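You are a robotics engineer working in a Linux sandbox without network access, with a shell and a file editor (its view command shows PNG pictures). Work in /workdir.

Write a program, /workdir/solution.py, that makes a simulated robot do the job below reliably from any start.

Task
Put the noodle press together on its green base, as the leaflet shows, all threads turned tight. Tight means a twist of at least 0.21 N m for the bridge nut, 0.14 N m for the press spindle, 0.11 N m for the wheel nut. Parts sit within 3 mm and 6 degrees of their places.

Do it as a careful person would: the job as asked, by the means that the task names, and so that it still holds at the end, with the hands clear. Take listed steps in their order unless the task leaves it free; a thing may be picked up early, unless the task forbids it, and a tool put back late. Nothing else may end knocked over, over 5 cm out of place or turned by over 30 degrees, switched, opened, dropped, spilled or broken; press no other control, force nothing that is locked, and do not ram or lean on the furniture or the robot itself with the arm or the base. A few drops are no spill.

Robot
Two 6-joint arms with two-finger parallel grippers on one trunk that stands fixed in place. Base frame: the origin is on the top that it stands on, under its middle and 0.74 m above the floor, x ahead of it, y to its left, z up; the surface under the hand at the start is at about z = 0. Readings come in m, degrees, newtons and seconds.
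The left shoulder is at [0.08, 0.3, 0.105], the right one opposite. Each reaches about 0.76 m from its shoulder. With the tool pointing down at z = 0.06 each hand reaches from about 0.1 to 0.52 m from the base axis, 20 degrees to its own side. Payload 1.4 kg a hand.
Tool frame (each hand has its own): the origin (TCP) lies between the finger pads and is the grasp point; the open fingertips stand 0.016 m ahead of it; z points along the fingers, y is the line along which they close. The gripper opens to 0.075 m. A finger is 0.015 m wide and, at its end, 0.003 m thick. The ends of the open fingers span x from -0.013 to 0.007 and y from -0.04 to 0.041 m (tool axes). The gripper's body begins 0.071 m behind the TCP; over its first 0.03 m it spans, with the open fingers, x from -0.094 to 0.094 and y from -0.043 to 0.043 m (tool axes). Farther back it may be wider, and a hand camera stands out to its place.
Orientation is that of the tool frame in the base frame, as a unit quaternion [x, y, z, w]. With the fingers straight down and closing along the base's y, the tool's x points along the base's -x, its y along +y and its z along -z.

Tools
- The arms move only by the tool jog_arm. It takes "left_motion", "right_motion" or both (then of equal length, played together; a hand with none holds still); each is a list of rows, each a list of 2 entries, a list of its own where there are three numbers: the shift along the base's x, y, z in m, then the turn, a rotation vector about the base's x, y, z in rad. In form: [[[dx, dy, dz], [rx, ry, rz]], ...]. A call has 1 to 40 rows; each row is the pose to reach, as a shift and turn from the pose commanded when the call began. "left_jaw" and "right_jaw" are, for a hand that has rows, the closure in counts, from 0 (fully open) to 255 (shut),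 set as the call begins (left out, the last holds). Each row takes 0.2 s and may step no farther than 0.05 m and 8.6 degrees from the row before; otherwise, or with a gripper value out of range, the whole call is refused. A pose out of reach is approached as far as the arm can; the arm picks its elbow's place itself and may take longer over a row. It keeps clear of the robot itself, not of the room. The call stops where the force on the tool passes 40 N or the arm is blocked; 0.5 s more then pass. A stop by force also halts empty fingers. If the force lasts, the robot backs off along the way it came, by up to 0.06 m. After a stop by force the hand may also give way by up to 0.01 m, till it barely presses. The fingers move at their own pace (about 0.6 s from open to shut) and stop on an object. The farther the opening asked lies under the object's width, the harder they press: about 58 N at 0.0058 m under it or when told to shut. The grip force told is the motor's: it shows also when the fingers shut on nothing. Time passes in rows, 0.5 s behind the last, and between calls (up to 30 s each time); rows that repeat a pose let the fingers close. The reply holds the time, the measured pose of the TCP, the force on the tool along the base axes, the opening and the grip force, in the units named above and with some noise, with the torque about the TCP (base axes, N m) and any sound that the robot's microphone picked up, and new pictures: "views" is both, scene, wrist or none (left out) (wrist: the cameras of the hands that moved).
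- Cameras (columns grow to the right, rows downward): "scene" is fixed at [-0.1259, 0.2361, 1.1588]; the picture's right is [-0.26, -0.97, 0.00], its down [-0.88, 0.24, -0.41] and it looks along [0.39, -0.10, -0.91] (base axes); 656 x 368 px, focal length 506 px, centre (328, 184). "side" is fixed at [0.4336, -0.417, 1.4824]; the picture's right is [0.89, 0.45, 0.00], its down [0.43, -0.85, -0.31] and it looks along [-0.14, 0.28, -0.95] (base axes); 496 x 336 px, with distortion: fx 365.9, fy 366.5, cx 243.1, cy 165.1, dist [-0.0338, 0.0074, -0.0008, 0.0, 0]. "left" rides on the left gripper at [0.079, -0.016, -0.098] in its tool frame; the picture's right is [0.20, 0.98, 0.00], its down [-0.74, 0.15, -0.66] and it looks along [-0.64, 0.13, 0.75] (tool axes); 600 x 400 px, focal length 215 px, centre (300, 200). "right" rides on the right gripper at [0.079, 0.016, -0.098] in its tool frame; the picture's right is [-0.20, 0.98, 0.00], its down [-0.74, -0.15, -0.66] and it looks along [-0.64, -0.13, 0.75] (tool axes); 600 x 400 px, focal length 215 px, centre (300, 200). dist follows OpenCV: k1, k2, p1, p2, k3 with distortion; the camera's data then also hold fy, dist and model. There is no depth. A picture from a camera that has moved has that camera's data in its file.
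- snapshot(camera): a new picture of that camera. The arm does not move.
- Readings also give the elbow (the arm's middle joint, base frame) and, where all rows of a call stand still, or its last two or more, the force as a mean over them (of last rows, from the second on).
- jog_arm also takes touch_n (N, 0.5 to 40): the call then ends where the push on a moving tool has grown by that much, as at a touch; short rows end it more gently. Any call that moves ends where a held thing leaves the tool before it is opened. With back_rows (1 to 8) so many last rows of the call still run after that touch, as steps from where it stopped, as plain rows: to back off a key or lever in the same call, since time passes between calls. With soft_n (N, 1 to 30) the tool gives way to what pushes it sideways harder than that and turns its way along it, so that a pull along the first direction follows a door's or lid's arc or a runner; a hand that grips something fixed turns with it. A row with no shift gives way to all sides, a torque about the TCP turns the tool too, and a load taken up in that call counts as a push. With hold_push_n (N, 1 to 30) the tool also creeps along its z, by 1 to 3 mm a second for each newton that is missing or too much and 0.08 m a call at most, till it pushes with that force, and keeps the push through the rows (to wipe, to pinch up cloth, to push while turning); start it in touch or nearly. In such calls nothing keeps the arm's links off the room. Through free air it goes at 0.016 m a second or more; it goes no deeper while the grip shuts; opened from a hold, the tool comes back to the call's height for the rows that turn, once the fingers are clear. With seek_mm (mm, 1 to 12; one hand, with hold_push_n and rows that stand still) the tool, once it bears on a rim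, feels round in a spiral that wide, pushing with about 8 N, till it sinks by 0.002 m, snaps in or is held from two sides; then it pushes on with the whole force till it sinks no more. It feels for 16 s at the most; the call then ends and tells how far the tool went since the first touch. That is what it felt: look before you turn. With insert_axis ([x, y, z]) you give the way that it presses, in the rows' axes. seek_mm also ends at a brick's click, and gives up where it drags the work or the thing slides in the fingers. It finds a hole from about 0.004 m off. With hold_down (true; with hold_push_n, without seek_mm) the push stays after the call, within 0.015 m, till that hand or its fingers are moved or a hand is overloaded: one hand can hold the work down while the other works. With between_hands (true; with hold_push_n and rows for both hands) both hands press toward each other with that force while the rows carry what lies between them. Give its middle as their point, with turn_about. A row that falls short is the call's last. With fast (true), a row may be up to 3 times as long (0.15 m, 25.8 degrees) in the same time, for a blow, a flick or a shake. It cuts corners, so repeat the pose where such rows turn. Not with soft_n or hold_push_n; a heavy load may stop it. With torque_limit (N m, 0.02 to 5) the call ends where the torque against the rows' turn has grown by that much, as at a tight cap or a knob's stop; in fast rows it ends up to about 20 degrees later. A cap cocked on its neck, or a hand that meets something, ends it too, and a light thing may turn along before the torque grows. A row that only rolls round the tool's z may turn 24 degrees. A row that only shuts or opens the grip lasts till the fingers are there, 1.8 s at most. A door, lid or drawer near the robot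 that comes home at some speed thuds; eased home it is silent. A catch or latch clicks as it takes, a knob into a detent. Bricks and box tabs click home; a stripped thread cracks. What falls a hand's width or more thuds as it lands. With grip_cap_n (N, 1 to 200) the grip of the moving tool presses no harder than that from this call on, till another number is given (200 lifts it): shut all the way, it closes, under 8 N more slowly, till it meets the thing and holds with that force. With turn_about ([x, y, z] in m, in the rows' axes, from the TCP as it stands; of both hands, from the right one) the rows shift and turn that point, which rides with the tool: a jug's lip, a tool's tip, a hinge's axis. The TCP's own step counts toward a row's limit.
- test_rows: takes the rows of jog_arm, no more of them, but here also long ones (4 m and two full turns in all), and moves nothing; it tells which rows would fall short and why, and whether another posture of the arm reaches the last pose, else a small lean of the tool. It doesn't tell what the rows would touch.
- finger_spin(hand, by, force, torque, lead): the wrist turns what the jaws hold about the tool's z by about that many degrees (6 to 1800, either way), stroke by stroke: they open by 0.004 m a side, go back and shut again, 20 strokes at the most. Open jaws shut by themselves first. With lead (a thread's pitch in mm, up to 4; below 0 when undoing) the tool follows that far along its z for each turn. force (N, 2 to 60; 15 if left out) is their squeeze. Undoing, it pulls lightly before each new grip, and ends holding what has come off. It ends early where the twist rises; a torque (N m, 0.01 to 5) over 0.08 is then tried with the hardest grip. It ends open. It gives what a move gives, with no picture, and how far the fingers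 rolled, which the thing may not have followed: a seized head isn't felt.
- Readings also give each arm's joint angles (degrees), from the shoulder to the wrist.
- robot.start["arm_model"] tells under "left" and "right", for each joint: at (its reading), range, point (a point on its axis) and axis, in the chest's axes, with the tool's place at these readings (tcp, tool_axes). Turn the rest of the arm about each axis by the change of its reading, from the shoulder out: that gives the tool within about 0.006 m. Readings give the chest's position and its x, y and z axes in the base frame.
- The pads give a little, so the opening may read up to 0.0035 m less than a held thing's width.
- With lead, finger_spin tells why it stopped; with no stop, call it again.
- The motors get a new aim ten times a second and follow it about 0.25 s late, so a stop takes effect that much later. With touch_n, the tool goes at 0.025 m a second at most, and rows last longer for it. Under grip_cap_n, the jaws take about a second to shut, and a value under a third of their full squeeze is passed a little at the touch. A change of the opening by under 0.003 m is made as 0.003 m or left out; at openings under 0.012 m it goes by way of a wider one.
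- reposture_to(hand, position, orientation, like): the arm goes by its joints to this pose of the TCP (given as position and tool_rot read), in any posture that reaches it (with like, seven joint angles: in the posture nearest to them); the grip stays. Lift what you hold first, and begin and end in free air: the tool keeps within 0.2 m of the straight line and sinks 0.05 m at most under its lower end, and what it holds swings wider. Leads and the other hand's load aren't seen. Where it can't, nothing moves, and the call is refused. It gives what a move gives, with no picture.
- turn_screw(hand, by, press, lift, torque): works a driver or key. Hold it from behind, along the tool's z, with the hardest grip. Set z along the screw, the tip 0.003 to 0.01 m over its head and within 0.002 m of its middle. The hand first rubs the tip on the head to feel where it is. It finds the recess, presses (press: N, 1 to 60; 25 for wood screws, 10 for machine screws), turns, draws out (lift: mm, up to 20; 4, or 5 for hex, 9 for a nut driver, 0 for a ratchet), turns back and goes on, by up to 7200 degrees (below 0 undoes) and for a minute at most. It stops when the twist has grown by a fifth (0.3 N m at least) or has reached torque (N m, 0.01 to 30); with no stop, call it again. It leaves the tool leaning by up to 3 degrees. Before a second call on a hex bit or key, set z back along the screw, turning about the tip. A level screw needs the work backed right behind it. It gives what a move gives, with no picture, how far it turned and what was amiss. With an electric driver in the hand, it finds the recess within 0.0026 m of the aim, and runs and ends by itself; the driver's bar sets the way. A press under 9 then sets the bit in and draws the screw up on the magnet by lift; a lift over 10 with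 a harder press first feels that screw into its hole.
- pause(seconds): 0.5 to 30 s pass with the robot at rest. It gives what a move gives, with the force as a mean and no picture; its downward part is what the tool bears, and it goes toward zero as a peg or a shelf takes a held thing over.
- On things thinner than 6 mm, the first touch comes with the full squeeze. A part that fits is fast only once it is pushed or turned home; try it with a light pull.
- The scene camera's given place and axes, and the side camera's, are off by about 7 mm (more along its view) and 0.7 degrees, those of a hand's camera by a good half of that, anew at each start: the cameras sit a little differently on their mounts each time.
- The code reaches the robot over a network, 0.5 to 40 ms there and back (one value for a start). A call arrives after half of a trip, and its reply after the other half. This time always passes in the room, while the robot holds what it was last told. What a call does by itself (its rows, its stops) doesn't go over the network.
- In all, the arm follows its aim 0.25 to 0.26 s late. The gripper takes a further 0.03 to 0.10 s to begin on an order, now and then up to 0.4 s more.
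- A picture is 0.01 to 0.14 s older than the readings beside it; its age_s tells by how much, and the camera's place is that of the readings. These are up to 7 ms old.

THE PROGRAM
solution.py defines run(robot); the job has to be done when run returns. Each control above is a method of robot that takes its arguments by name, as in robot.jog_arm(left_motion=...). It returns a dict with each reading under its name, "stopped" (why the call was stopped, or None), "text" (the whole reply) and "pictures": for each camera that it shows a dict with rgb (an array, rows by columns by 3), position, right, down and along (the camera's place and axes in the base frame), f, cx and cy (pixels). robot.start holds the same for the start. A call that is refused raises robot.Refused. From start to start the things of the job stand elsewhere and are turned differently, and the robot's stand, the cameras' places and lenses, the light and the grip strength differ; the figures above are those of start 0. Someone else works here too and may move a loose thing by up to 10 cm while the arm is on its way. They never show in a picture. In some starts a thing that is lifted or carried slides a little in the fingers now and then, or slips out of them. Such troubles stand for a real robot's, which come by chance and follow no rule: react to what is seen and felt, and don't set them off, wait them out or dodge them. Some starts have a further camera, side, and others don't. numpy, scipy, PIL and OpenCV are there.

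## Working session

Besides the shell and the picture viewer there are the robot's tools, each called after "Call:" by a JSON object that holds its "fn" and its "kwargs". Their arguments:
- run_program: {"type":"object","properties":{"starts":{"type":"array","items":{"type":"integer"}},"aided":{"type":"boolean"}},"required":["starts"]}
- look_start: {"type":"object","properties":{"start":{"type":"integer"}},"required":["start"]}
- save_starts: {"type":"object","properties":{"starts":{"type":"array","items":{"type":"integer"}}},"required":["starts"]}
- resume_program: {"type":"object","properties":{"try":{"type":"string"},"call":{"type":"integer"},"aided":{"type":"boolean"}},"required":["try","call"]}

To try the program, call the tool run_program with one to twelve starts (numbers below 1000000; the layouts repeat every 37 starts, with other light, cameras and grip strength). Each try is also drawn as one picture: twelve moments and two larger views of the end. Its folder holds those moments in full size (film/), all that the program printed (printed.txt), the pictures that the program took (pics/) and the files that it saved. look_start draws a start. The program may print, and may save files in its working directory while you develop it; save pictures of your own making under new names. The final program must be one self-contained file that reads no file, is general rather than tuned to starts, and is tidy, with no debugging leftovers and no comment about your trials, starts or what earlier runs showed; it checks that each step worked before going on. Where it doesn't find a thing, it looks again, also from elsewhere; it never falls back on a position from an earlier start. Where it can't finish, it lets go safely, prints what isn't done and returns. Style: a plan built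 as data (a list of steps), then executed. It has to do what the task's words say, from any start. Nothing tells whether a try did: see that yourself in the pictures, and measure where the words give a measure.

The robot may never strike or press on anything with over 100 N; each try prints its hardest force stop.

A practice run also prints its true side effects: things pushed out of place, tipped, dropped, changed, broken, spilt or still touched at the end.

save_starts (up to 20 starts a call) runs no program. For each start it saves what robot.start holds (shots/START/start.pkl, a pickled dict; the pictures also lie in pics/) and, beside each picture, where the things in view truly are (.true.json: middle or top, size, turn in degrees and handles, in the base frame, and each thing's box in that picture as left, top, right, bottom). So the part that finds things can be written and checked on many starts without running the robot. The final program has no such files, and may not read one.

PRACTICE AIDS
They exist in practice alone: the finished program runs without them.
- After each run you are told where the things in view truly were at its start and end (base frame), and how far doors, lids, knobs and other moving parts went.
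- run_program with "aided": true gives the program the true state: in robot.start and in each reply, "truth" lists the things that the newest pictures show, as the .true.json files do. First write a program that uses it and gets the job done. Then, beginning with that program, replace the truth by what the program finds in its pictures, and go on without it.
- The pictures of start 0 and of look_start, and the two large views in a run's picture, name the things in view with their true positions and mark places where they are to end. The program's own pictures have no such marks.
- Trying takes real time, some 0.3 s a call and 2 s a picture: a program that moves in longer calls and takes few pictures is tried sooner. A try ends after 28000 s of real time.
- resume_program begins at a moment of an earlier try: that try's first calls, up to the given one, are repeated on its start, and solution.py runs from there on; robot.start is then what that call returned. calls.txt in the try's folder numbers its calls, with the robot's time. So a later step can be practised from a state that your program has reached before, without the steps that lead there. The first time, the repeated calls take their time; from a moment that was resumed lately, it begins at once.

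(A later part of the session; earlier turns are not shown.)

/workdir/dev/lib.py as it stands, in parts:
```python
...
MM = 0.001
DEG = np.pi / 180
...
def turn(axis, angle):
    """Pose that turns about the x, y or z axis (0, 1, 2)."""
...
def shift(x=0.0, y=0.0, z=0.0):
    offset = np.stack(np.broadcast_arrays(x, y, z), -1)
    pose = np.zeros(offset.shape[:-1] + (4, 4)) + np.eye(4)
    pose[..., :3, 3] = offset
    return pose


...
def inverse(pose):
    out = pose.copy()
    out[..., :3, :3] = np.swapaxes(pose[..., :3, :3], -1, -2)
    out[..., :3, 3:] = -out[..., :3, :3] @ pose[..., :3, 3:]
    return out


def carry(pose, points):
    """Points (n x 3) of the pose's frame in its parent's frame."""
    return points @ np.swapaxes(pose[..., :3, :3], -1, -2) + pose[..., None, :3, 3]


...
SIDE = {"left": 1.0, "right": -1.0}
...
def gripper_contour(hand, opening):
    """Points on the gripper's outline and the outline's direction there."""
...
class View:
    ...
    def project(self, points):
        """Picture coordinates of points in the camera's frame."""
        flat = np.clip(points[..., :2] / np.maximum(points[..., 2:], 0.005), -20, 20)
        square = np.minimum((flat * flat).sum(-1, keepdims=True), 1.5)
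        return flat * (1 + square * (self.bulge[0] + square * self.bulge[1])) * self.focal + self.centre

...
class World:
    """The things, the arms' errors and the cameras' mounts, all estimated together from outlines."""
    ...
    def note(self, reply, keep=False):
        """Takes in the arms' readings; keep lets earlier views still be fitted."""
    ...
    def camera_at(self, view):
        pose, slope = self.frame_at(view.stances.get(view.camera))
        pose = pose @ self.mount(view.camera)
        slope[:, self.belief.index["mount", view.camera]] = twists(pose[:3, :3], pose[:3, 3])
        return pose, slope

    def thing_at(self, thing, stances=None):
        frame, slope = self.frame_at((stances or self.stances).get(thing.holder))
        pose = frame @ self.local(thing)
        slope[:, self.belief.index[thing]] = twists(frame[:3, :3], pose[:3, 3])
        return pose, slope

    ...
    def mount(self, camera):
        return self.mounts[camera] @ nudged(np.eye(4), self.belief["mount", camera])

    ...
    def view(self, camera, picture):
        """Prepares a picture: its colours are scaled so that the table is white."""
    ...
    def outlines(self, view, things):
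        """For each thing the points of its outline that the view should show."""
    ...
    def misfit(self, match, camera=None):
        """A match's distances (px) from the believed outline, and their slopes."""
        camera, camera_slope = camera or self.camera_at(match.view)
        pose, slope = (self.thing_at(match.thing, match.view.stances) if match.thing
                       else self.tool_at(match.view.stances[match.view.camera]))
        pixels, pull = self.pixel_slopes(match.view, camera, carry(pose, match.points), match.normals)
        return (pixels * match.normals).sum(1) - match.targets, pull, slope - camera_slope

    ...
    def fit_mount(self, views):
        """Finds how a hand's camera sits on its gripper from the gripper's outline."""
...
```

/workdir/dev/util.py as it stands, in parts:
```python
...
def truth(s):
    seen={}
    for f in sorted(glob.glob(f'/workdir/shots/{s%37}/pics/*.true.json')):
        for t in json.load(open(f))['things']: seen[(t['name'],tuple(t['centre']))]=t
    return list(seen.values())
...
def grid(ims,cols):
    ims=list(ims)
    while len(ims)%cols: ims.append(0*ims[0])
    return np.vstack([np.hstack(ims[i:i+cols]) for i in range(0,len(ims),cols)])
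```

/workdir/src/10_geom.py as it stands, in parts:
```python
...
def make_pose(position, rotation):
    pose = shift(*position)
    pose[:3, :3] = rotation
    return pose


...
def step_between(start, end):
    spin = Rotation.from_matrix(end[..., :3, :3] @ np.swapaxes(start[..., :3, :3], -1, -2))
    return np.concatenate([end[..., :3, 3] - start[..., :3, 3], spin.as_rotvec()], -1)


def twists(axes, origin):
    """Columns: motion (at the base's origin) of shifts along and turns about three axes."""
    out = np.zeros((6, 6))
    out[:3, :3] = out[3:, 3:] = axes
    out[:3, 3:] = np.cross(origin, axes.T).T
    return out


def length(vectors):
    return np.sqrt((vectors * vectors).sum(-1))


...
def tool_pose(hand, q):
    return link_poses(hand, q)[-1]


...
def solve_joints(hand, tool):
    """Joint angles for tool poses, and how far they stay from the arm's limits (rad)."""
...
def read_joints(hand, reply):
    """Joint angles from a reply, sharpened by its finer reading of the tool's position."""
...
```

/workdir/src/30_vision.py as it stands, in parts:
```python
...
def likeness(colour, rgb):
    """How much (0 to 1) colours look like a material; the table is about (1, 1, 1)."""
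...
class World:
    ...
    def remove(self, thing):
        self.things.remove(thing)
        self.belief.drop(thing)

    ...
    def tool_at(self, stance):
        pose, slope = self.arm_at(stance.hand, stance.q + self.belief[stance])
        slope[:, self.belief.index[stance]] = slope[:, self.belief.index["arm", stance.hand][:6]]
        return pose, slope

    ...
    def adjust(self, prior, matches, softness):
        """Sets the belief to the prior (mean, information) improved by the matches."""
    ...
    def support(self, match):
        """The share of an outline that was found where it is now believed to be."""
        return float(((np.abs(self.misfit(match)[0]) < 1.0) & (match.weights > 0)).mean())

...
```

```bash
cd /workdir; cat dev/ex.py dev/util.py dev/build.sh solution.py
```

```text
import numpy as np, pickle, time
from kin import *
class X:
    def __init__(s,robot):
        s.r=robot;s.o=robot.start;s.log=[('start',None,s.o)]
        s.cmd={h:s.pose(h) for h in SIDE}
    def pose(s,h): return np.array(s.o[h+'_position']),Rot.from_quat(s.o[h+'_tool_rot']).as_matrix()
    def q(s,h): return joints(h,s.o[h+'_joint angles'])
    def rec(s,n,o,h=None):
        if 'time' in o: s.o=o
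        s.log.append((n,{k:(v[0].copy(),v[1].copy()) for k,v in s.cmd.items()},o))
        ex=[l for l in o['text'].split('\n') if not l.startswith(('time','left_','right_','chest')) and 'joints allow' not in l]
        if ex or o['stopped']: print(len(s.log)-1,n,o['stopped'],ex)
        return o
    def rows(s,h,poses,jaw=None,**k):
        for i in range(0,len(poses),40):
            ch=poses[i:i+40];p0,R0_=s.cmd[h]
            rows=[[(p-p0).tolist(),Rot.from_matrix(R@R0_.T).as_rotvec().tolist()] for p,R in ch]
            kk=dict(k)
            if i+40<len(poses): kk.pop('views',None)
            if jaw is not None: kk[h+'_jaw']=int(jaw)
            o=s.r.jog_arm(**{h+'_motion':rows},**kk);s.cmd[h]=ch[-1];s.rec('jog '+h,o)
        return o
    def goq(s,h,q,hold=2,**k):
        q0=ik(h,*s.cmd[h])[0];n=2
        while True:
            t=np.linspace(0,1,n+1);t=t*t*(3-2*t)
            P,R=fk(h,q0+(q-q0)*t[:,None])
            if np.linalg.norm(np.diff(P,axis=0),axis=1).max()<0.045 and Rot.from_matrix(R[1:]@R[:-1].transpose(0,2,1)).magnitude().max()<0.14:break
            n+=1
        return s.rows(h,list(zip(P[1:],R[1:]))+[(P[-1],R[-1])]*hold,**k)
    def go(s,h,p,yaw,tilt,**k):
        q,m=ik(h,np.array(p,float),grip_R(np.radians(yaw),np.radians(tilt)))
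        if m<0: print('unreachable',h,p,yaw,tilt,np.degrees(q).round());return
        return s.goq(h,q,**k)
    def lin(s,h,d,n=None,hold=2,**k):
        p,R=s.cmd[h];d=np.array(d,float);n=n or int(np.linalg.norm(d)/0.02)+1
        return s.rows(h,[(p+d*(i+1)/n,R) for i in range(n)]+[(p+d,R)]*hold,**k)
    def repost(s,h,p,R):
        o=s.r.reposture_to(hand=h,position=list(map(float,p)),orientation=Rot.from_matrix(R).as_quat().tolist());s.cmd[h]=(np.array(p,float),R);return s.rec('repost '+h,o)
    def snap(s,c): return s.rec('snap',s.r.snapshot(camera=c))
    def save(s): pickle.dump(s.log,open('log.pkl','wb'))
    def both(s,qs,hold=3,**k):
        n=2
        q0={h:ik(h,*s.cmd[h])[0] for h in qs}
        while True:
            t=np.linspace(0,1,n+1);t=0.5*t+0.5*t*t*(3-2*t);T={h:fk(h,q0[h]+(qs[h]-q0[h])*t[:,None]) for h in qs}
            if all(np.linalg.norm(np.diff(P,axis=0),axis=1).max()<0.045 and Rot.from_matrix(R[1:]@R[:-1].transpose(0,2,1)).magnitude().max()<0.14 for P,R in T.values()):break
            n+=1
        T={h:list(zip(P[1:],R[1:]))+[(P[-1],R[-1])]*hold for h,(P,R) in T.items()};n+=hold
        for i in range(0,n,40):
            kk=dict(k) if i+40>=n else {}
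            for h in T:
                p0,R0_=s.cmd[h];ch=T[h][i:i+40]
                kk[h+'_motion']=[[(p-p0).tolist(),Rot.from_matrix(R@R0_.T).as_rotvec().tolist()] for p,R in ch];s.cmd[h]=ch[-1]
            s.rec('both',s.r.jog_arm(**kk))
    def rise(s):
        for h in SIDE:
            p,R=s.cmd[h];yaw=np.arctan2(-R[1,0],-R[0,0]);ps=[]
            for z in np.arange(p[2]+0.01,0.27,0.015):
                for t in np.radians(np.arange(0,60,1.)):
                    if ik(h,np.r_[p[:2],z],grip_R(yaw,t))[1]>0.03:break
                ps.append((np.r_[p[:2],z],grip_R(yaw,t)))
            s.rows(h,ps)
SURVEY=np.radians([[-12,-15,87,80,-8,-72],[-2,-22,99,78,-33,-99],[54,6,84,73,-53,-106],[89,-20,108,83,-64,-104],[58,-18,94,83,21,72],[1,-24,104,82,42,104]])
MIR={'left':np.ones(6),'right':np.array([-1,1,1,1,-1,-1.])}
import numpy as np, cv2, pickle, json, glob
def start(s): return pickle.load(open(f'/workdir/shots/{s}/start.pkl','rb'))
def truth(s):
    seen={}
    for f in sorted(glob.glob(f'/workdir/shots/{s%37}/pics/*.true.json')):
        for t in json.load(open(f))['things']: seen[(t['name'],tuple(t['centre']))]=t
    return list(seen.values())
def proj(p,P):
    R=np.array([p['right'],p['down'],p['along']]);c=(P-p['position'])@R.T
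    z=np.maximum(c[...,2],1e-4);x,y=c[...,0]/z,c[...,1]/z
    if 'dist' in p:
        k1,k2,p1,p2,k3=p['dist'];r=x*x+y*y;k=1+k1*r+k2*r*r+k3*r**3
        x,y=x*k+2*p1*x*y+p2*(r+2*x*x),y*k+p1*(r+2*y*y)+2*p2*x*y
    return np.stack([p['f']*x+p['cx'],p.get('fy',p['f'])*y+p['cy']],-1)
def top(p,z=0,res=0.003):
    X,Y=np.meshgrid(np.arange(0.95,-0.1,-res),np.arange(0.87,-0.87,-res),indexing='ij')
    uv=proj(p,np.stack([X,Y,0*X+z],-1)).astype(np.float32)-0.5
    return cv2.remap(p['rgb'][...,::-1],uv[...,0],uv[...,1],cv2.INTER_LINEAR)
def grid(ims,cols):
    ims=list(ims)
    while len(ims)%cols: ims.append(0*ims[0])
    return np.vstack([np.hstack(ims[i:i+cols]) for i in range(0,len(ims),cols)])
#!/bin/bash
cd /workdir; cat src/[0-9]*.py > dev/lib.py
import sys; sys.path.insert(0,'/workdir/dev')
from ex import *
def run(robot):
    t=time.time()
    x=X(robot);x.rise()
    for i,q in enumerate(SURVEY):
        if i==4: x.both({h:np.radians([75,-20,92,70,-20,-15])*MIR[h] for h in SIDE},hold=0)
        x.both({h:q*MIR[h] for h in SIDE},views='both' if i==3 else 'wrist')
        if i==3 and 'side' in robot.start['pictures']: x.snap('side')
    x.save();print(round(t)%10000,round(time.time()-t))
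```

View /workdir/start0/pics/000_scene.png

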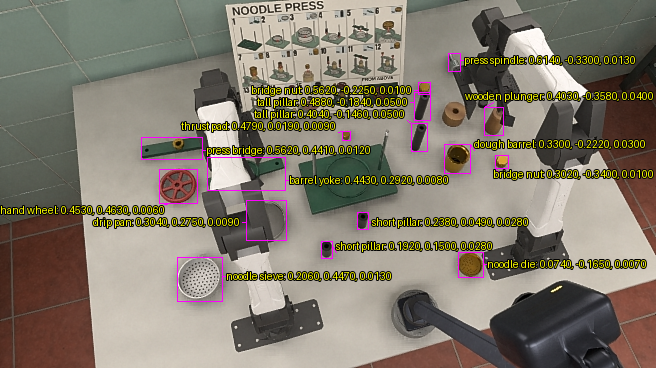

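```bash
cd /workdir; ls runs/005_start0/pics runs/006_start0/pics | head -100; cat shots/0/pics/000_scene.true.json | head -80; cat dev/mont.py dev/ov0.py dev/kin.py
```

```text
runs/005_start0/pics:
000_left.json
000_left.png
000_right.json
000_right.png
000_scene.json
000_scene.png
000_side.json
000_side.png
010_right.json
010_right.png
010_scene.json
010_scene.png
011_left.json
011_left.png
012_right.json
012_right.png
016_right.json
016_right.png
020_right.json
020_right.png
020_scene.json
020_scene.png
027_left.json
027_left.png
031_left.json
031_left.png
035_left.json
035_left.png
038_left.json
038_left.png
043_left.json
043_left.png
047_left.json
047_left.png
051_left.json
051_left.png
055_left.json
055_left.png
059_left.json
059_left.png
063_left.json
063_left.png
067_left.json
067_left.png
071_left.json
071_left.png
074_left.json
074_left.png
078_left.json
078_left.png
082_left.json
082_left.png
087_right.json
087_right.png
091_right.json
091_right.png
095_right.json
095_right.png
098_right.json
098_right.png
102_right.json
102_right.png
106_right.json
106_right.png
109_right.json
109_right.png
113_right.json
113_right.png
117_right.json
117_right.png
121_right.json
121_right.png
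124_right.json
124_right.png
128_right.json
128_right.png
130_right.json
130_right.png
130_scene.json
130_scene.png

runs/006_start0/pics:
000_left.json
000_left.png
000_right.json
000_right.png
000_scene.json
000_scene.png
000_side.json
000_side.png
003_left.json
003_left.png
003_right.json
003_right.png
005_left.json
005_left.png
005_right.json
005_right.png
006_left.json
{"time_s": 0.0, "things": [{"name": "drip pan", "centre": [0.304, 0.275, 0.009], "size": [0.104, 0.104, 0.017], "yaw": 25.0, "tilt": 0, "foot_top_z": [0.0, 0.017], "box": [246, 200, 286, 240]}, {"name": "noodle sieve", "centre": [0.206, 0.447, 0.013], "size": [0.096, 0.096, 0.026], "yaw": -155.0, "tilt": 0, "foot_top_z": [0.0, 0.026], "box": [177, 257, 222, 301]}, {"name": "barrel yoke", "centre": [0.443, 0.292, 0.008], "size": [0.194, 0.067, 0.016], "yaw": -87.0, "tilt": 0, "foot_top_z": [0.0, 0.016], "box": [207, 157, 285, 190]}, {"name": "noodle die", "centre": [0.074, -0.165, 0.007], "size": [0.055, 0.055, 0.014], "yaw": -35.0, "tilt": 0, "foot_top_z": [0.0, 0.014], "box": [458, 252, 483, 277]}, {"name": "dough barrel", "centre": [0.33, -0.222, 0.03], "size": [0.055, 0.052, 0.06], "yaw": 107.0, "tilt": 0, "foot_top_z": [0.0, 0.06], "box": [444, 144, 470, 173]}, {"name": "wooden plunger", "centre": [0.403, -0.358, 0.04], "size": [0.041, 0.041, 0.079], "yaw": -112.0, "tilt": 0, "foot_top_z": [0.0, 0.079], "box": [484, 107, 503, 135]}, {"name": "thrust pad", "centre": [0.479, 0.019, 0.009], "size": [0.02, 0.02, 0.018], "yaw": -75.0, "tilt": 0, "foot_top_z": [0.0, 0.018], "box": [342, 131, 350, 140]}, {"name": "press bridge", "centre": [0.562, 0.441, 0.012], "size": [0.194, 0.03, 0.024], "yaw": 86.0, "tilt": 0, "foot_top_z": [0.0, 0.024], "box": [141, 137, 202, 159]}, {"name": "short pillar", "centre":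 [0.238, 0.049, 0.028], "size": [0.024, 0.023, 0.055], "yaw": 26.0, "tilt": 0, "foot_top_z": [0.0, 0.055], "box": [357, 212, 368, 229]}, {"name": "tall pillar", "centre": [0.404, -0.146, 0.05], "size": [0.024, 0.023, 0.1], "yaw": -67.0, "tilt": 0, "foot_top_z": [0.0, 0.1], "box": [411, 123, 427, 151]}, {"name": "short pillar", "centre": [0.192, 0.15, 0.028], "size": [0.024, 0.023, 0.055], "yaw": -34.0, "tilt": 0, "foot_top_z": [0.0, 0.055], "box": [321, 241, 332, 258]}, {"name": "tall pillar", "centre": [0.488, -0.184, 0.05], "size": [0.024, 0.023, 0.1], "yaw": -98.0, "tilt": 0, "foot_top_z": [0.0, 0.1], "box": [414, 92, 430, 120]}, {"name": "hand wheel", "centre": [0.453, 0.463, 0.006], "size": [0.092, 0.088, 0.012], "yaw": -85.0, "tilt": 0, "foot_top_z": [0.0, 0.012], "box": [159, 169, 197, 203]}, {"name": "bridge nut", "centre": [0.562, -0.225, 0.01], "size": [0.028, 0.028, 0.02], "yaw": 114.0, "tilt": 0, "foot_top_z": [0.0, 0.02], "box": [418, 82, 430, 94]}, {"name": "bridge nut", "centre": [0.302, -0.34, 0.01], "size": [0.028, 0.028, 0.02], "yaw": -99.0, "tilt": 0, "foot_top_z": [0.0, 0.02], "box": [495, 155, 508, 168]}, {"name": "press spindle", "centre": [0.614, -0.33, 0.013], "size": [0.026, 0.026, 0.071], "yaw": -3.0, "tilt": 90, "foot_top_z": [0.0, 0.026], "box": [448, 53, 460, 71]}]}import sys,cv2,numpy as np
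# mont.py out cols scale rot files...
out,cols,sc,rot=sys.argv[1],int(sys.argv[2]),float(sys.argv[3]),int(sys.argv[4])
ims=[]
for f in sys.argv[5:]:
    i=cv2.imread(f)
    if rot and ('left' in f or 'right' in f): i=i[::-1,::-1]
    i=cv2.resize(i,None,fx=sc,fy=sc,interpolation=cv2.INTER_CUBIC if sc>1 else cv2.INTER_AREA)
    cv2.putText(i,f.split('/')[-1][:-4],(4,14),0,0.5,(0,255,255),1);ims.append(i)
H=max(i.shape[0] for i in ims);W=max(i.shape[1] for i in ims)
ims=[cv2.copyMakeBorder(i,0,H-i.shape[0],0,W-i.shape[1],0) for i in ims]
while len(ims)%cols: ims.append(0*ims[0])
cv2.imwrite(out,np.vstack([np.hstack(ims[i:i+cols]) for i in range(0,len(ims),cols)]))
import sys
from util import *
s=int(sys.argv[2]);L=pickle.load(open(f'../runs/{sys.argv[1]}_start{s}/log.pkl','rb'));T=truth(s)
o=[]
for h in ('left','right'):
  for n,c,r in L[1:]:
    if h in r['pictures']:
        p=r['pictures'][h];i=p['rgb'][...,::-1].copy()
        for t in T:
            u=proj(p,np.array(t['centre']))
            if abs(u).max()<1000: cv2.circle(i,tuple(u.astype(int).tolist()),3,(255,0,255),-1)
        o.append(i[::-1,::-1])
cv2.imwrite('../v/a.jpg',grid(o,3))
import numpy as np
from scipy.spatial.transform import Rotation as Rot
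SIDE={'left':1.,'right':-1.}
LO=np.radians([-148,-88,2,-88,-88,-118]);HI=np.radians([148,118,175,88,88,118])
L1=0.264;FORE=np.array([0.245,0,0.06]);L2=np.linalg.norm(FORE);B2=np.arctan2(0.06,0.245);L3=0.074
TOOL=np.array([0.044,0,0.1663]);R0=np.array([[0,0,1.],[0,1,0],[-1,0,0]])
def rot(ax,a):
    a=np.asarray(a,float);c,s=np.cos(a),np.sin(a);R=np.zeros(a.shape+(3,3));i,j=(ax+1)%3,(ax+2)%3
    R[...,ax,ax]=1;R[...,i,i]=c;R[...,j,j]=c;R[...,i,j]=-s;R[...,j,i]=s;return R
def root(h): return np.array([0.06,0.3*SIDE[h],0.105])
def joints(h,r):
    s=SIDE[h];return np.radians([-s*r[0],r[1],r[3],r[4],s*(r[5]-90),-s*r[6]])
def chain(h,q):
    q=np.asarray(q);R1=rot(2,q[...,0]);p2=root(h)+R1@np.array([0.02,0,0])
    R2=R1@rot(1,q[...,1]);p3=p2+R2@np.array([0,0,L1])
    R3=R2@rot(1,q[...,2]-np.pi/2);p4=p3+R3@FORE
    R4=R3@rot(1,q[...,3]);p5=p4+R4@np.array([L3,0,0])
    R5=R4@rot(2,q[...,4]);R=R5@rot(0,q[...,5])@R0
    return dict(pts=[root(h)+0*p2,p2,p3,p4,p5,p5],axes=[R1[...,2],R1[...,1],R1[...,1],R1[...,1],R4[...,2],R[...,2]],p=p5+R@TOOL,R=R,Rs=[R1,R2,R3,R4,R5,R])
def fk(h,q):
    c=chain(h,q);return c['p'],c['R']
def jac(h,q):
    c=chain(h,q);return np.array([np.r_[np.cross(a,c['p']-p),a] for a,p in zip(c['axes'],c['pts'])]).T
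def ik(h,p,R):
    w=p-R@TOOL-root(h);q1=np.arctan2(w[...,1],w[...,0]);R1=rot(2,q1)
    M=np.swapaxes(R1,-1,-2)@R@R0.T
    pitch=np.arctan2(-M[...,2,0],M[...,0,0]);q5=np.arcsin(np.clip(M[...,1,0],-1,1));q6=np.arctan2(-M[...,1,2],M[...,1,1])
    r=np.hypot(w[...,0],w[...,1])-0.02-L3*np.cos(pitch);z=w[...,2]+L3*np.sin(pitch)
    c=(r*r+z*z-L1**2-L2**2)/(2*L1*L2);e=np.arccos(np.clip(c,-1,1))
    q2=np.arctan2(r,z)-np.arctan2(L2*np.sin(e),L1+L2*np.cos(e));q3=e+B2
    q=np.stack([q1,q2,q3,pitch+np.pi/2-q2-q3,q5,q6],-1)
    m=np.minimum(np.minimum(q-LO,HI-q).min(-1),e-0.2)
    return q,m
def grip_R(yaw,tilt):
    """yaw: heading of -x_tool (away from camera); tilt>0: fingers point along heading, camera sinks"""
    return rot(2,yaw)@rot(1,np.pi-np.asarray(tilt))
def cam_mount(h):
    s=SIDE[h];R=np.array([[0.203*s,0.9792,0.0005],[-0.738,0.153*s,-0.657],[-0.6434,0.133*s,0.754]]).T
    return np.array([0.0787,-0.0162*s,-0.0977]),Rot.from_matrix(R).as_matrix()
```

```bash
cd /workdir/dev; cat > tv.py <<'EOF'
from lib import *
import lib
from util import truth, grid
import pickle, time, sys
def load(run,s): return pickle.load(open(f'/workdir/runs/{run}_start{s}/log.pkl','rb'))
def tpose(t):
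    c=np.array(t['centre'])
    if t['name']=='press spindle' and t['tilt']>45:
        return shift(*c)@turn(2,t['yaw']*DEG)@turn(1,np.pi/2)@shift(z=-0.0355)
    return shift(c[0],c[1],t['foot_top_z'][0])@turn(2,t['yaw']*DEG)
def draw(w,view,matches=(),sc=2,grip=True):
    im=cv2.resize(view.raw[...,::-1],None,fx=sc,fy=sc,interpolation=cv2.INTER_CUBIC)
    def dot(p,c):
        if np.all(np.abs(p)<3000): cv2.circle(im,tuple(np.rint((p*sc-0.5)*8).astype(int).tolist()),6,c,-1,cv2.LINE_AA,3)
    if w.things:
      for t,o in w.outlines(view,w.things).items():
        for p in o[1]: dot(p,(255,0,255))
    if grip and view.camera in SIDE:
        pts,_=gripper_contour(view.camera,view.stances[view.camera].opening)
        for p in view.project(carry(inverse(w.mount(view.camera)),pts)): dot(p,(0,255,255))
    for m in matches:
        if m.view is view:
            miss=w.misfit(m)[0];cam=w.camera_at(view)[0]
            px=view.project(carry(inverse(cam)@w.thing_at(m.thing,view.stances)[0],m.points))
            for p,n,d,k in zip(px,m.normals,miss,m.weights):
                if k>0: dot(p-n*d,(0,255,0) if abs(d)<1 else (0,0,255))
    return im[::-1,::-1] if view.camera in SIDE else im
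EOF
cat > t1.py <<'EOF'
from tv import *
for s in [0,2,3,4,5,6,7,8,9,10,11]:
    L=load('006',s);w=World();V=[]
    for n,c,r in L:
        if not r['pictures']: continue
        if 'time' in r: w.note(r,True)
        for c,p in r['pictures'].items(): V.append(w.view(c,p))
    t=time.time()
    for h in SIDE:
        w.fit_mount([v for v in V if v.camera==h]);i=w.belief.index['mount',h]
        print(s,h,(w.belief['mount',h]/np.repeat([MM,DEG],3)).round(2),(np.sqrt(np.diag(w.belief.cov))[i]/np.repeat([MM,DEG],3)).round(2))
    if s==5: cv2.imwrite('../v/a.jpg',grid([draw(w,v,sc=1) for v in V if v.camera in SIDE][2:6],2))
print(time.time()-t)
EOF
bash build.sh; python t1.py
```

```text
0 left [ 3.44 -1.15  1.02 -0.06  0.16 -0.15] [0.18 0.12 0.05 0.07 0.07 0.05]
0 right [-1.12  1.74 -2.99 -0.02  0.18 -0.02] [0.2  0.13 0.05 0.08 0.08 0.06]
2 left [-2.18  1.21  3.74 -0.38 -0.14  0.25] [0.18 0.1  0.05 0.07 0.07 0.05]
2 right [-2.92 -2.22 -0.68  0.09  0.21  0.35] [0.19 0.13 0.06 0.08 0.08 0.06]
3 left [ 0.58  1.76  1.82 -0.21  0.04  0.52] [0.17 0.11 0.05 0.07 0.07 0.05]
3 right [  5.78  -1.1  -10.03   0.26   0.15   0.  ] [0.22 0.15 0.07 0.08 0.09 0.06]
4 left [ 0.01  2.11  3.99 -0.1  -0.1   0.49] [0.17 0.11 0.04 0.07 0.07 0.05]
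4 right [ 0.9   0.4  -1.22 -0.01 -0.09  0.51] [0.2  0.12 0.05 0.07 0.08 0.06]
5 left [ 4.34 -1.48 -0.14 -0.23 -0.42  0.41] [0.19 0.14 0.06 0.08 0.08 0.06]
5 right [-4.29  0.43  1.9   0.38  0.49  0.06] [0.19 0.11 0.05 0.07 0.07 0.05]
6 left [ 0.8  -0.16 -9.23  0.24  0.1  -0.23] [0.26 0.17 0.07 0.09 0.1  0.07]
6 right [ 2.13 -1.29  2.3  -0.27  0.09  0.34] [0.19 0.12 0.05 0.07 0.08 0.05]
7 left [ 0.84  2.74  0.39 -0.34  0.04 -0.04] [0.18 0.11 0.05 0.07 0.07 0.05]
7 right [-0.42  0.05  0.16 -0.21 -0.23 -0.26] [0.19 0.12 0.05 0.07 0.08 0.05]
8 left [-5.08  1.05  4.54 -0.39 -0.32 -0.09] [0.19 0.11 0.05 0.07 0.08 0.05]
8 right [ 2.46  0.68 -1.24  0.43 -0.07  0.19] [0.21 0.14 0.06 0.08 0.09 0.06]
9 left [-1.84  3.9  -1.93 -0.02  0.02  0.34] [0.2  0.13 0.05 0.08 0.08 0.06]
9 right [-5.24  2.72 -3.38  0.19 -0.2   0.4 ] [0.19 0.13 0.05 0.07 0.08 0.05]
10 left [-6.16  1.28 -3.43  0.11 -0.68  0.19] [0.2  0.12 0.06 0.07 0.08 0.05]
10 right [-5.32  0.16  7.25  0.    0.12  0.31] [0.17 0.1  0.05 0.07 0.07 0.05]
11 left [ 2.37 -2.11  4.13  0.35 -0.09 -0.08] [0.18 0.11 0.05 0.07 0.07 0.05]
11 right [-4.02  2.66 -1.25  0.4  -0.15  0.34] [0.2  0.14 0.05 0.08 0.08 0.06]
0.22981667518615723
```

View /workdir/v/a.jpg

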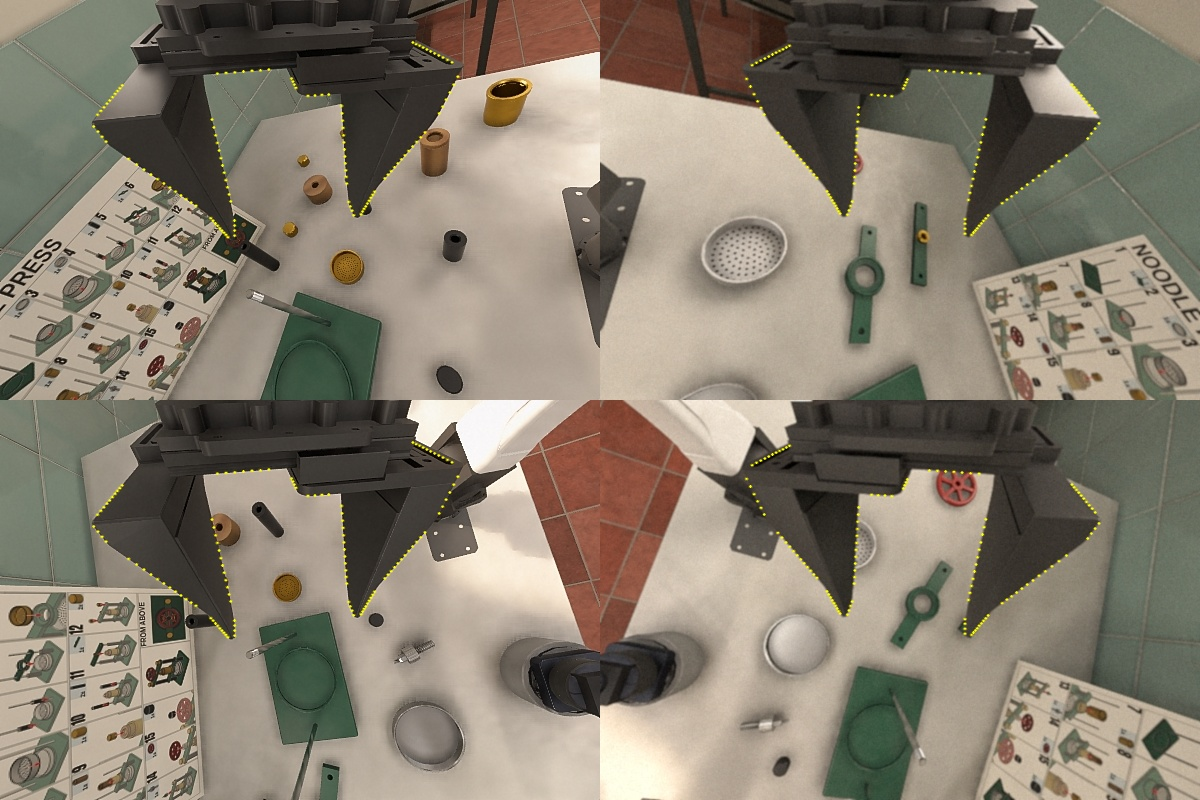

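```bash
cd /workdir; ls dev runs
```

```text
dev:
__pycache__
build.sh
col.py
crop.py
ex.py
fing.pkl
fing0.py
fing1.py
kin.py
kin0.py
lib.py
mont.py
ov0.py
survey_opt.py
t1.py
tv.py
util.py
ws.py

runs:
003_start0
004_start0
005_start0
006_start0
006_start1
006_start10
006_start11
006_start2
006_start3
006_start4
006_start5
006_start6
006_start7
006_start8
006_start9
```

```bash
cd /workdir/dev; cat > t2.py <<'EOF'
# per-view true camera pose from truth
from tv import *
lib.STANCE_SPREAD[:]=3*DEG
COL={'noodle die':'brass','dough barrel':'brass','thrust pad':'brass','bridge nut':'brass','wooden plunger':'wood','short pillar':'dark','tall pillar':'dark','hand wheel':'red','barrel yoke':'green','press bridge':'green'}
def coarse(w,v,T):
    cam=w.camera_at(v)[0]
    P=[];C=[]
    for t in T:
        if t['name'] in COL:
            c=np.array(t['centre']);P.append(c);C.append(COL[t['name']])
    P=np.array(P);C=np.array(C)
    B={}
    for c in set(C):
        m=((likeness(c,cv2.GaussianBlur(v.rgb,(0,0),0.8))>0.5)&(v.open>2)).astype(np.uint8)
        m=cv2.morphologyEx(m,cv2.MORPH_CLOSE,np.ones((3,3),np.uint8))
        cs,_=cv2.findContours(m,cv2.RETR_EXTERNAL,cv2.CHAIN_APPROX_NONE);b=[]
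        for k in cs:
            if cv2.contourArea(k)<15 or v.open[k[:,0,1],k[:,0,0]].min()<3.5: continue
            M=cv2.moments(cv2.convexHull(k));b.append([M['m10']/M['m00']+.5,M['m01']/M['m00']+.5])
        B[c]=np.array(b).reshape(-1,2)
    G=np.mgrid[-9:9.1:1,-9:9.1:1,-9:9.1:1.5].reshape(3,-1).T*DEG
    R=Rotation.from_rotvec(G).as_matrix()
    px=v.project(np.einsum('nj,gjk->gnk',carry(inverse(cam),P),R))
    sc=-(G**2).sum(1)/(0.1**2)*0.2
    for c in B:
        if len(B[c]): sc=sc+np.exp(-0.5*(length(px[:,C==c,None]-B[c]).min(2)/6)**2).sum(1)
    g=sc.argmax();pairs=[]
    for p,c,u in zip(P,C,px[g]):
        if len(B[c]):
            d=length(B[c]-u)
            if d.min()<10: pairs.append((p,B[c][d.argmin()]))
    return pairs
def fitstart(run,s,show=False):
    L=load(run,s);w=World();V=[];T=truth(s)
    for n,c,r in L:
        if not r['pictures']: continue
        if 'time' in r: w.stances={};w.note(r,True)
        for c,p in r['pictures'].items():
            if c in SIDE: V.append(w.view(c,p))
    for h in SIDE: w.fit_mount([v for v in V if v.camera==h and v.stances[h].opening>0.07])
    org=w.add('thrust pad',np.eye(4),np.full(6,1e-6));w.things.remove(org)
    for t in T: w.add(t['name'],tpose(t),np.r_[.3*MM,.3*MM,.05*MM,1e-3,1e-3,.3*DEG])
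    prior=w.prior();M=[];ok=[]
    for v in V:
        pr=coarse(w,v,T)
        if len(pr)>=3:
            ok.append(v)
            P=np.repeat([p for p,u in pr],2,0);N=np.tile(np.eye(2),(len(pr),1))
            M.append(Match(v,org,P,N,np.ravel([u for p,u in pr]),np.full(len(P),0.02),0,None))
    w.adjust(prior,M,30);w.adjust(prior,M,5)
    ms=w.fit(ok,4,prior)
    if show: cv2.imwrite('../v/a.jpg',grid([draw(w,v,ms,sc=1.6) for v in ok][show:show+4],2))
    return w,ok,ms
if __name__=='__main__':
    t=time.time();w,V,ms=fitstart('006',5,2);print(time.time()-t)
    for v in V: print(v.camera,[(m.thing.kind.split()[-1],round(w.support(m),2)) for m in ms if m.view is v])
EOF
python t2.py
```

```text
1.814432144165039
right [('die', 0.75), ('pad', 1.0), ('pillar', 0.72), ('nut', 1.0)]
right [('die', 0.88), ('barrel', 0.55), ('plunger', 1.0), ('pillar', 0.87), ('pillar', 1.0), ('nut', 1.0), ('nut', 1.0)]
right [('pan', 0.91), ('sieve', 0.12), ('yoke', 0.52), ('die', 1.0), ('plunger', 1.0), ('pad', 1.0), ('bridge', 0.76), ('pillar', 1.0), ('pillar', 1.0), ('nut', 1.0), ('nut', 1.0), ('spindle', 0.71)]
left [('pan', 0.84), ('sieve', 1.0), ('yoke', 0.73), ('die', 0.62), ('bridge', 0.86), ('pillar', 1.0), ('pillar', 0.17), ('pillar', 0.22), ('wheel', 1.0), ('nut', 1.0), ('nut', 1.0), ('spindle', 0.56)]
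right [('pan', 0.79), ('sieve', 0.8), ('yoke', 0.74), ('barrel', 0.78), ('plunger', 1.0), ('pad', 0.93), ('bridge', 0.53), ('pillar', 1.0), ('pillar', 0.89), ('pillar', 1.0), ('wheel', 1.0), ('nut', 1.0), ('nut', 1.0), ('spindle', 0.62)]
left [('pan', 0.36), ('yoke', 0.8), ('die', 0.53), ('plunger', 0.86), ('pad', 1.0), ('bridge', 0.88), ('pillar', 1.0), ('pillar', 1.0), ('pillar', 1.0), ('wheel', 0.98), ('nut', 0.79), ('nut', 0.93), ('spindle', 0.39)]
right [('die', 0.86), ('barrel', 0.64), ('pad', 1.0), ('pillar', 0.86), ('pillar', 1.0), ('pillar', 1.0), ('nut', 1.0)]
right [('barrel', 0.44), ('plunger', 1.0), ('pad', 0.43), ('pillar', 1.0), ('pillar', 1.0), ('pillar', 1.0), ('nut', 1.0)]
```

View /workdir/v/a.jpg

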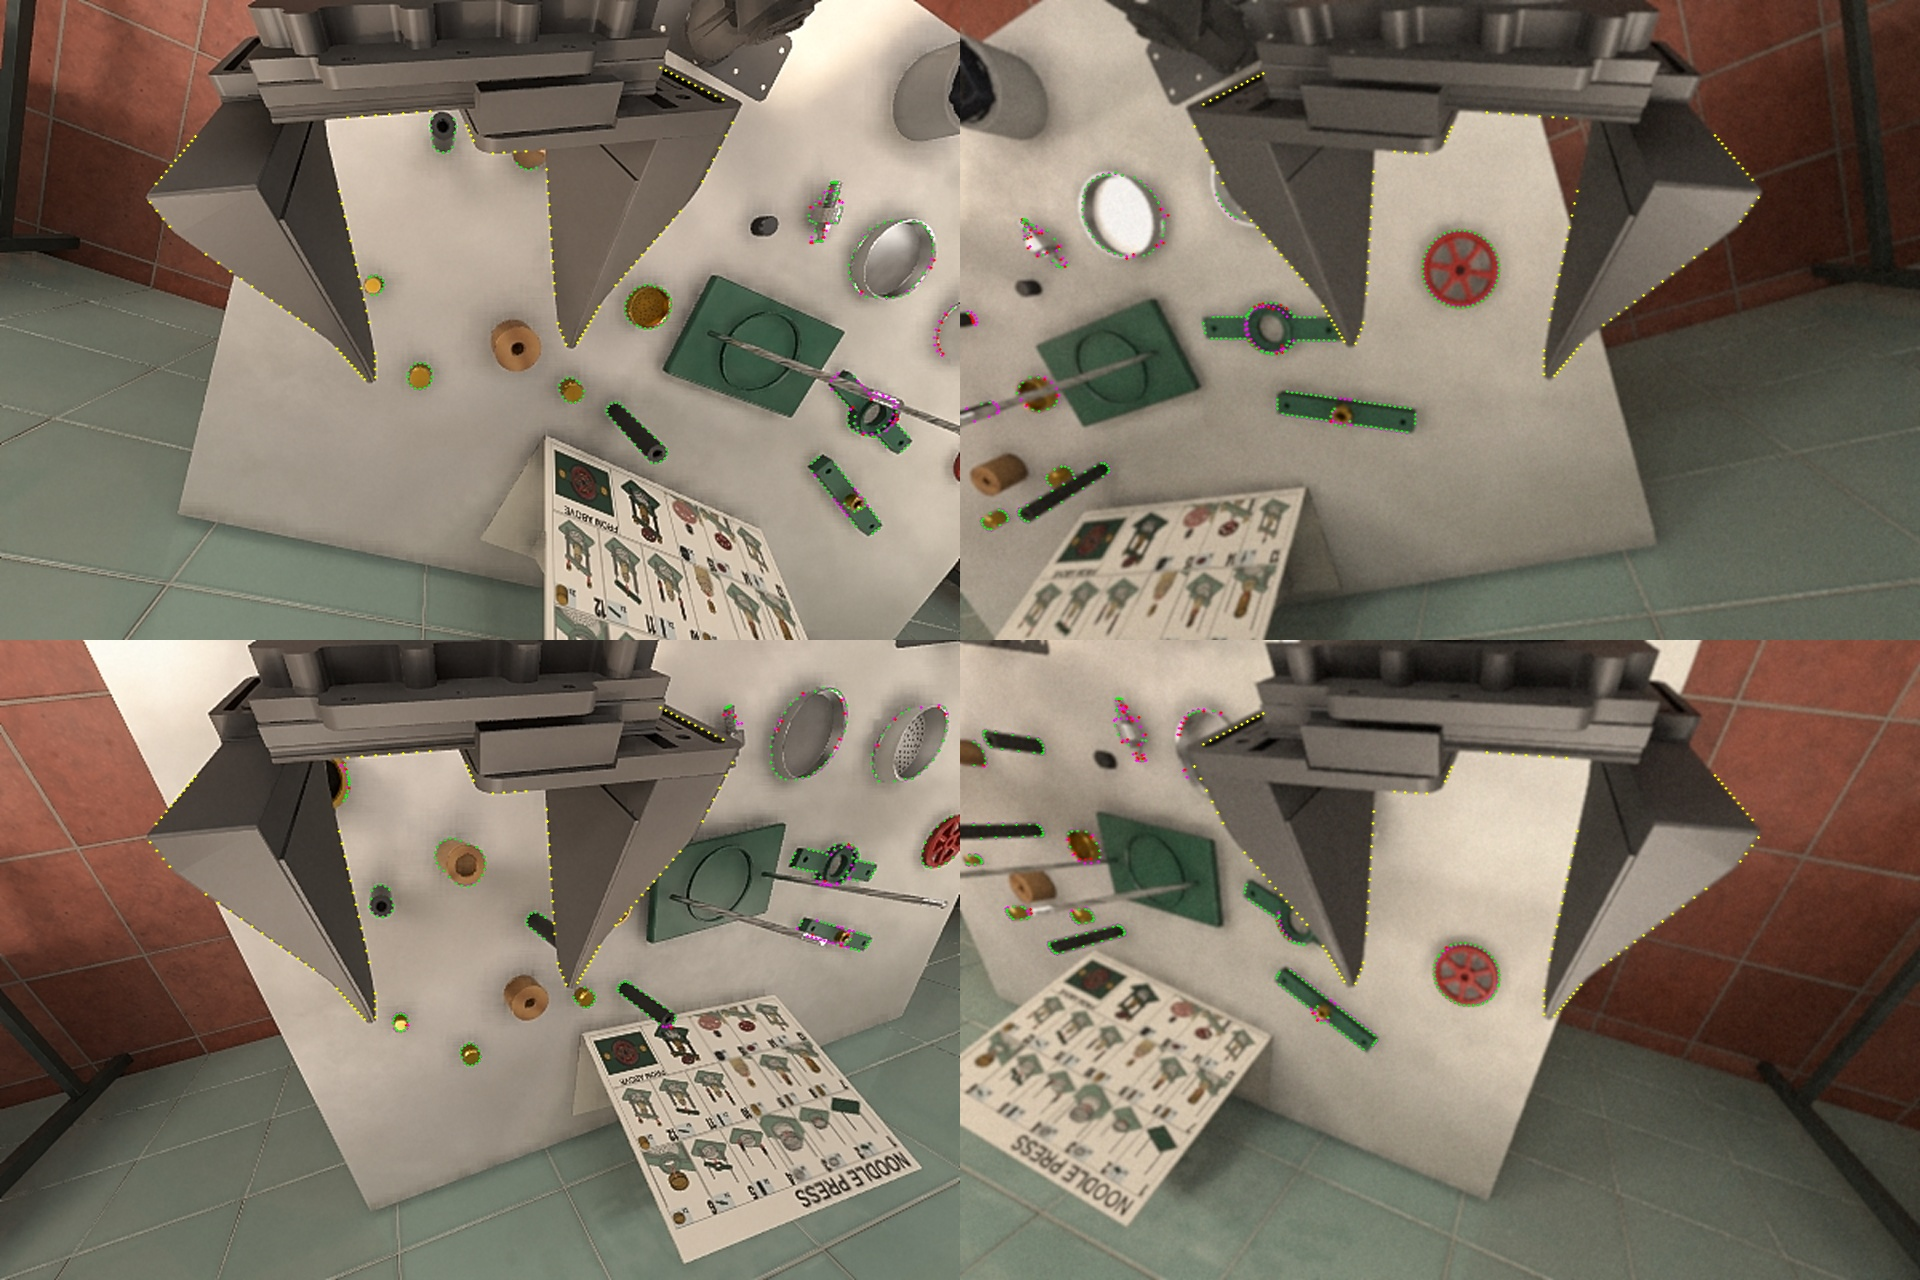

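```bash
cd /workdir/dev; cat > t3.py <<'EOF'
from t2 import *
D={}
for run,s in [('005',0)]+[('006',s) for s in [0,2,3,4,5,6,7,8,9,10,11]]:
    w,V,ms=fitstart(run,s);L=load(run,s)
    for v in V:
        good=[m for m in ms if m.view is v and w.support(m)>0.75]
        if len(good)<4: continue
        h=v.camera;st=v.stances[h];P,J=w.tool_at(st);A=np.linalg.solve(twists(np.eye(3),P[:3,3]),J)
        k=[i for i,(n,c,r) in enumerate(L) if h in r['pictures'] and r['pictures'][h]['rgb'] is v.raw][0]
        hist=np.array([read_joints(h,r) for n,c,r in L[:k+1] if 'time' in r]);d=np.zeros(6)
        for a in np.diff(hist,axis=0): d=np.where(abs(a)>0.01,np.sign(a),d)
        cmd=solve_joints(h,make_pose(*L[k][1][h]))[0] if k else st.q
        D.setdefault((s,h),[]).append(dict(q=st.q,P=P,C=A@w.belief.cov@A.T,d=d,cmd=cmd,n=len(good),run=run))
pickle.dump(D,open('poses.pkl','wb'))
np.set_printoptions(precision=2,suppress=True,linewidth=200)
U=np.repeat([MM,DEG],3)
for k in [(0,'left'),(0,'right'),(2,'right'),(3,'right')]:
    print(k)
    for e in D[k]:
        print(e['run'],e['n'],(e['q']/DEG).round().astype(int),(solve_joints(k[1],e['P'])[0]-e['q'])/DEG,step_between(tool_pose(k[1],e['q']),e['P'])/U,np.sqrt(np.diag(e['C']))[[0,3]]/U[[0,3]])
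EOF
python t3.py
```

```text
Traceback (most recent call last):
  File "/workdir/dev/t3.py", line 9, in <module>
    k=[i for i,(n,c,r) in enumerate(L) if h in r['pictures'] and r['pictures'][h]['rgb'] is v.raw][0]
      ~~~~~~~~~~~~~~~~~~~~~~~~~~~~~~~~~~~~~~~~~~~~~~~~~~~~~~~~~~~~~~~~~~~~~~~~~~~~~~~~~~~~~~~~~~~~^^^
IndexError: list index out of range
```

```bash
cd /workdir/dev; sed -i "s/r\['pictures'\]\[h\]\['rgb'\] is v.raw/np.array_equal(r['pictures'][h]['rgb'],v.raw)/" t3.py; python t3.py
```

```text
(0, 'left')
005 7 [-13   3 118  58   0  43] [-0.85 -5.1   4.71 -4.85  1.6  -8.19] [-5.22 -2.72  0.42 -0.08 -5.46  7.41] [0.18 0.06]
005 4 [ 30   7 106  46 -18  75] [ 2.47 -4.09  4.57 -5.07 -0.5  -5.4 ] [-10.3    9.53   5.22  -0.65  -3.73   6.97] [0.43 0.06]
006 7 [ -2 -22  98  78 -32 -99] [ 0.66 -3.58  1.06 -1.9   0.79 -6.25] [-0.72  5.17 10.72 -1.76 -1.03  5.73] [0.68 0.12]
006 8 [  54    6   84   73  -52 -106] [ 4.04 -0.43  0.35  0.7  -1.27 -1.02] [-14.67  19.03   3.34  -1.98  -0.34   4.25] [0.69 0.1 ]
006 9 [  89  -20  108   80  -64 -105] [ 8.22  6.41 -3.78 10.43 -1.6  10.72] [-29.43  21.35  -1.59  -3.28  -1.35   3.51] [0.59 0.09]
(0, 'right')
005 6 [ 16  11 100  68   0   0] [ 0.75 -3.27  3.4  -3.76 -0.32  1.09] [-0.65  3.56 -0.21  0.76 -3.56 -0.35] [0.24 0.08]
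005 7 [ 21  10 101  69   0 -34] [ 0.78 -3.51  3.61 -4.03 -0.29  1.26] [-1.08  3.61  0.01  1.21 -3.76 -0.49] [0.2  0.07]
005 5 [ -9 -27 148  23   0   0] [-0.59 -4.7   2.14 -1.24  0.21  0.05] [-1.6  -1.65  7.67 -0.45 -3.78 -0.51] [0.29 0.07]
005 5 [ 63   9 107  34   0   0] [ 2.14 -1.58  1.73 -3.25 -1.7   2.03] [-8.07  9.49  5.27  2.65 -1.7  -0.48] [0.2  0.08]
005 4 [ -2  44  58  78   0 -56] [-0.27 -4.63  7.45 -6.53  0.14  0.18] [-0.48 -1.5   0.6   0.   -3.71 -0.44] [0.2  0.07]
005 4 [ -9  59  34  67  30 -55] [-0.59 -7.87 14.24 -9.75 -0.   -0.04] [-3.82 -5.19  5.75 -0.55 -3.35 -0.56] [0.27 0.08]
006 5 [ 12 -15  87  80   8  72] [ 0.64 -3.02  1.62 -2.26 -0.75  0.91] [-3.16  0.43  7.61  0.55 -3.52 -0.51] [0.66 0.14]
006 8 [  2 -22  99  78  33  99] [ 0.01 -2.14  0.32 -1.26 -0.22  0.2 ] [-3.46 -0.55  7.78  0.   -2.97 -0.24] [0.68 0.12]
006 8 [-54   5  85  73  53 106] [-2.37 -0.36  0.08  0.31  1.04 -3.5 ] [-9.6  -8.08  3.85 -2.05 -1.91 -0.06] [0.58 0.1 ]
006 9 [-89 -20 108  83  64 104] [ -4.79   3.46  -2.54   6.09   1.01 -10.6 ] [-15.62  -8.7    2.23  -2.55  -0.51  -0.12] [0.72 0.1 ]
(2, 'right')
006 6 [  2 -22  99  78  33  99] [ 1.08 -0.06  0.66  0.3  -2.78 -1.13] [-2.4  -1.41 -9.61 -2.94  0.18  0.81] [0.68 0.13]
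006 5 [-54   6  84  73  53 106] [ 1.9  -0.03  1.59 -0.81 -2.63  0.29] [  4.59   7.54 -14.28  -0.7    2.56   0.98] [0.86 0.13]
006 10 [-89 -20 108  83  64 104] [ 2.69 -1.28  1.9  -1.86 -2.8   2.34] [  6.93   7.36 -12.21   0.72   2.6    1.13] [0.79 0.1 ]
(3, 'right')
006 4 [ 12 -15  87  80   8  72] [-2.83  1.98 -0.95  2.6   1.8   3.46] [ 3.55 -6.71 -4.35  2.31  4.66 -5.11] [0.83 0.26]
006 8 [  2 -22  99  78  33  99] [-1.62  2.44 -1.37  2.99  1.06  3.97] [ 6.18 -4.84 -2.97  2.12  6.3  -4.27] [0.6  0.13]
006 12 [-54   6  85  73  53 106] [ 0.82  2.35 -1.46  1.37  0.89  7.39] [ 9.34 -4.38 -4.83  7.77  3.25 -3.22] [0.6 0.1]
006 8 [-89 -20 108  83  64 104] [ 2.37 -0.2   1.64 -2.96  0.92 11.68] [ 8.02 -4.64 -4.07  9.04 -1.39 -2.53] [0.77 0.1 ]
```

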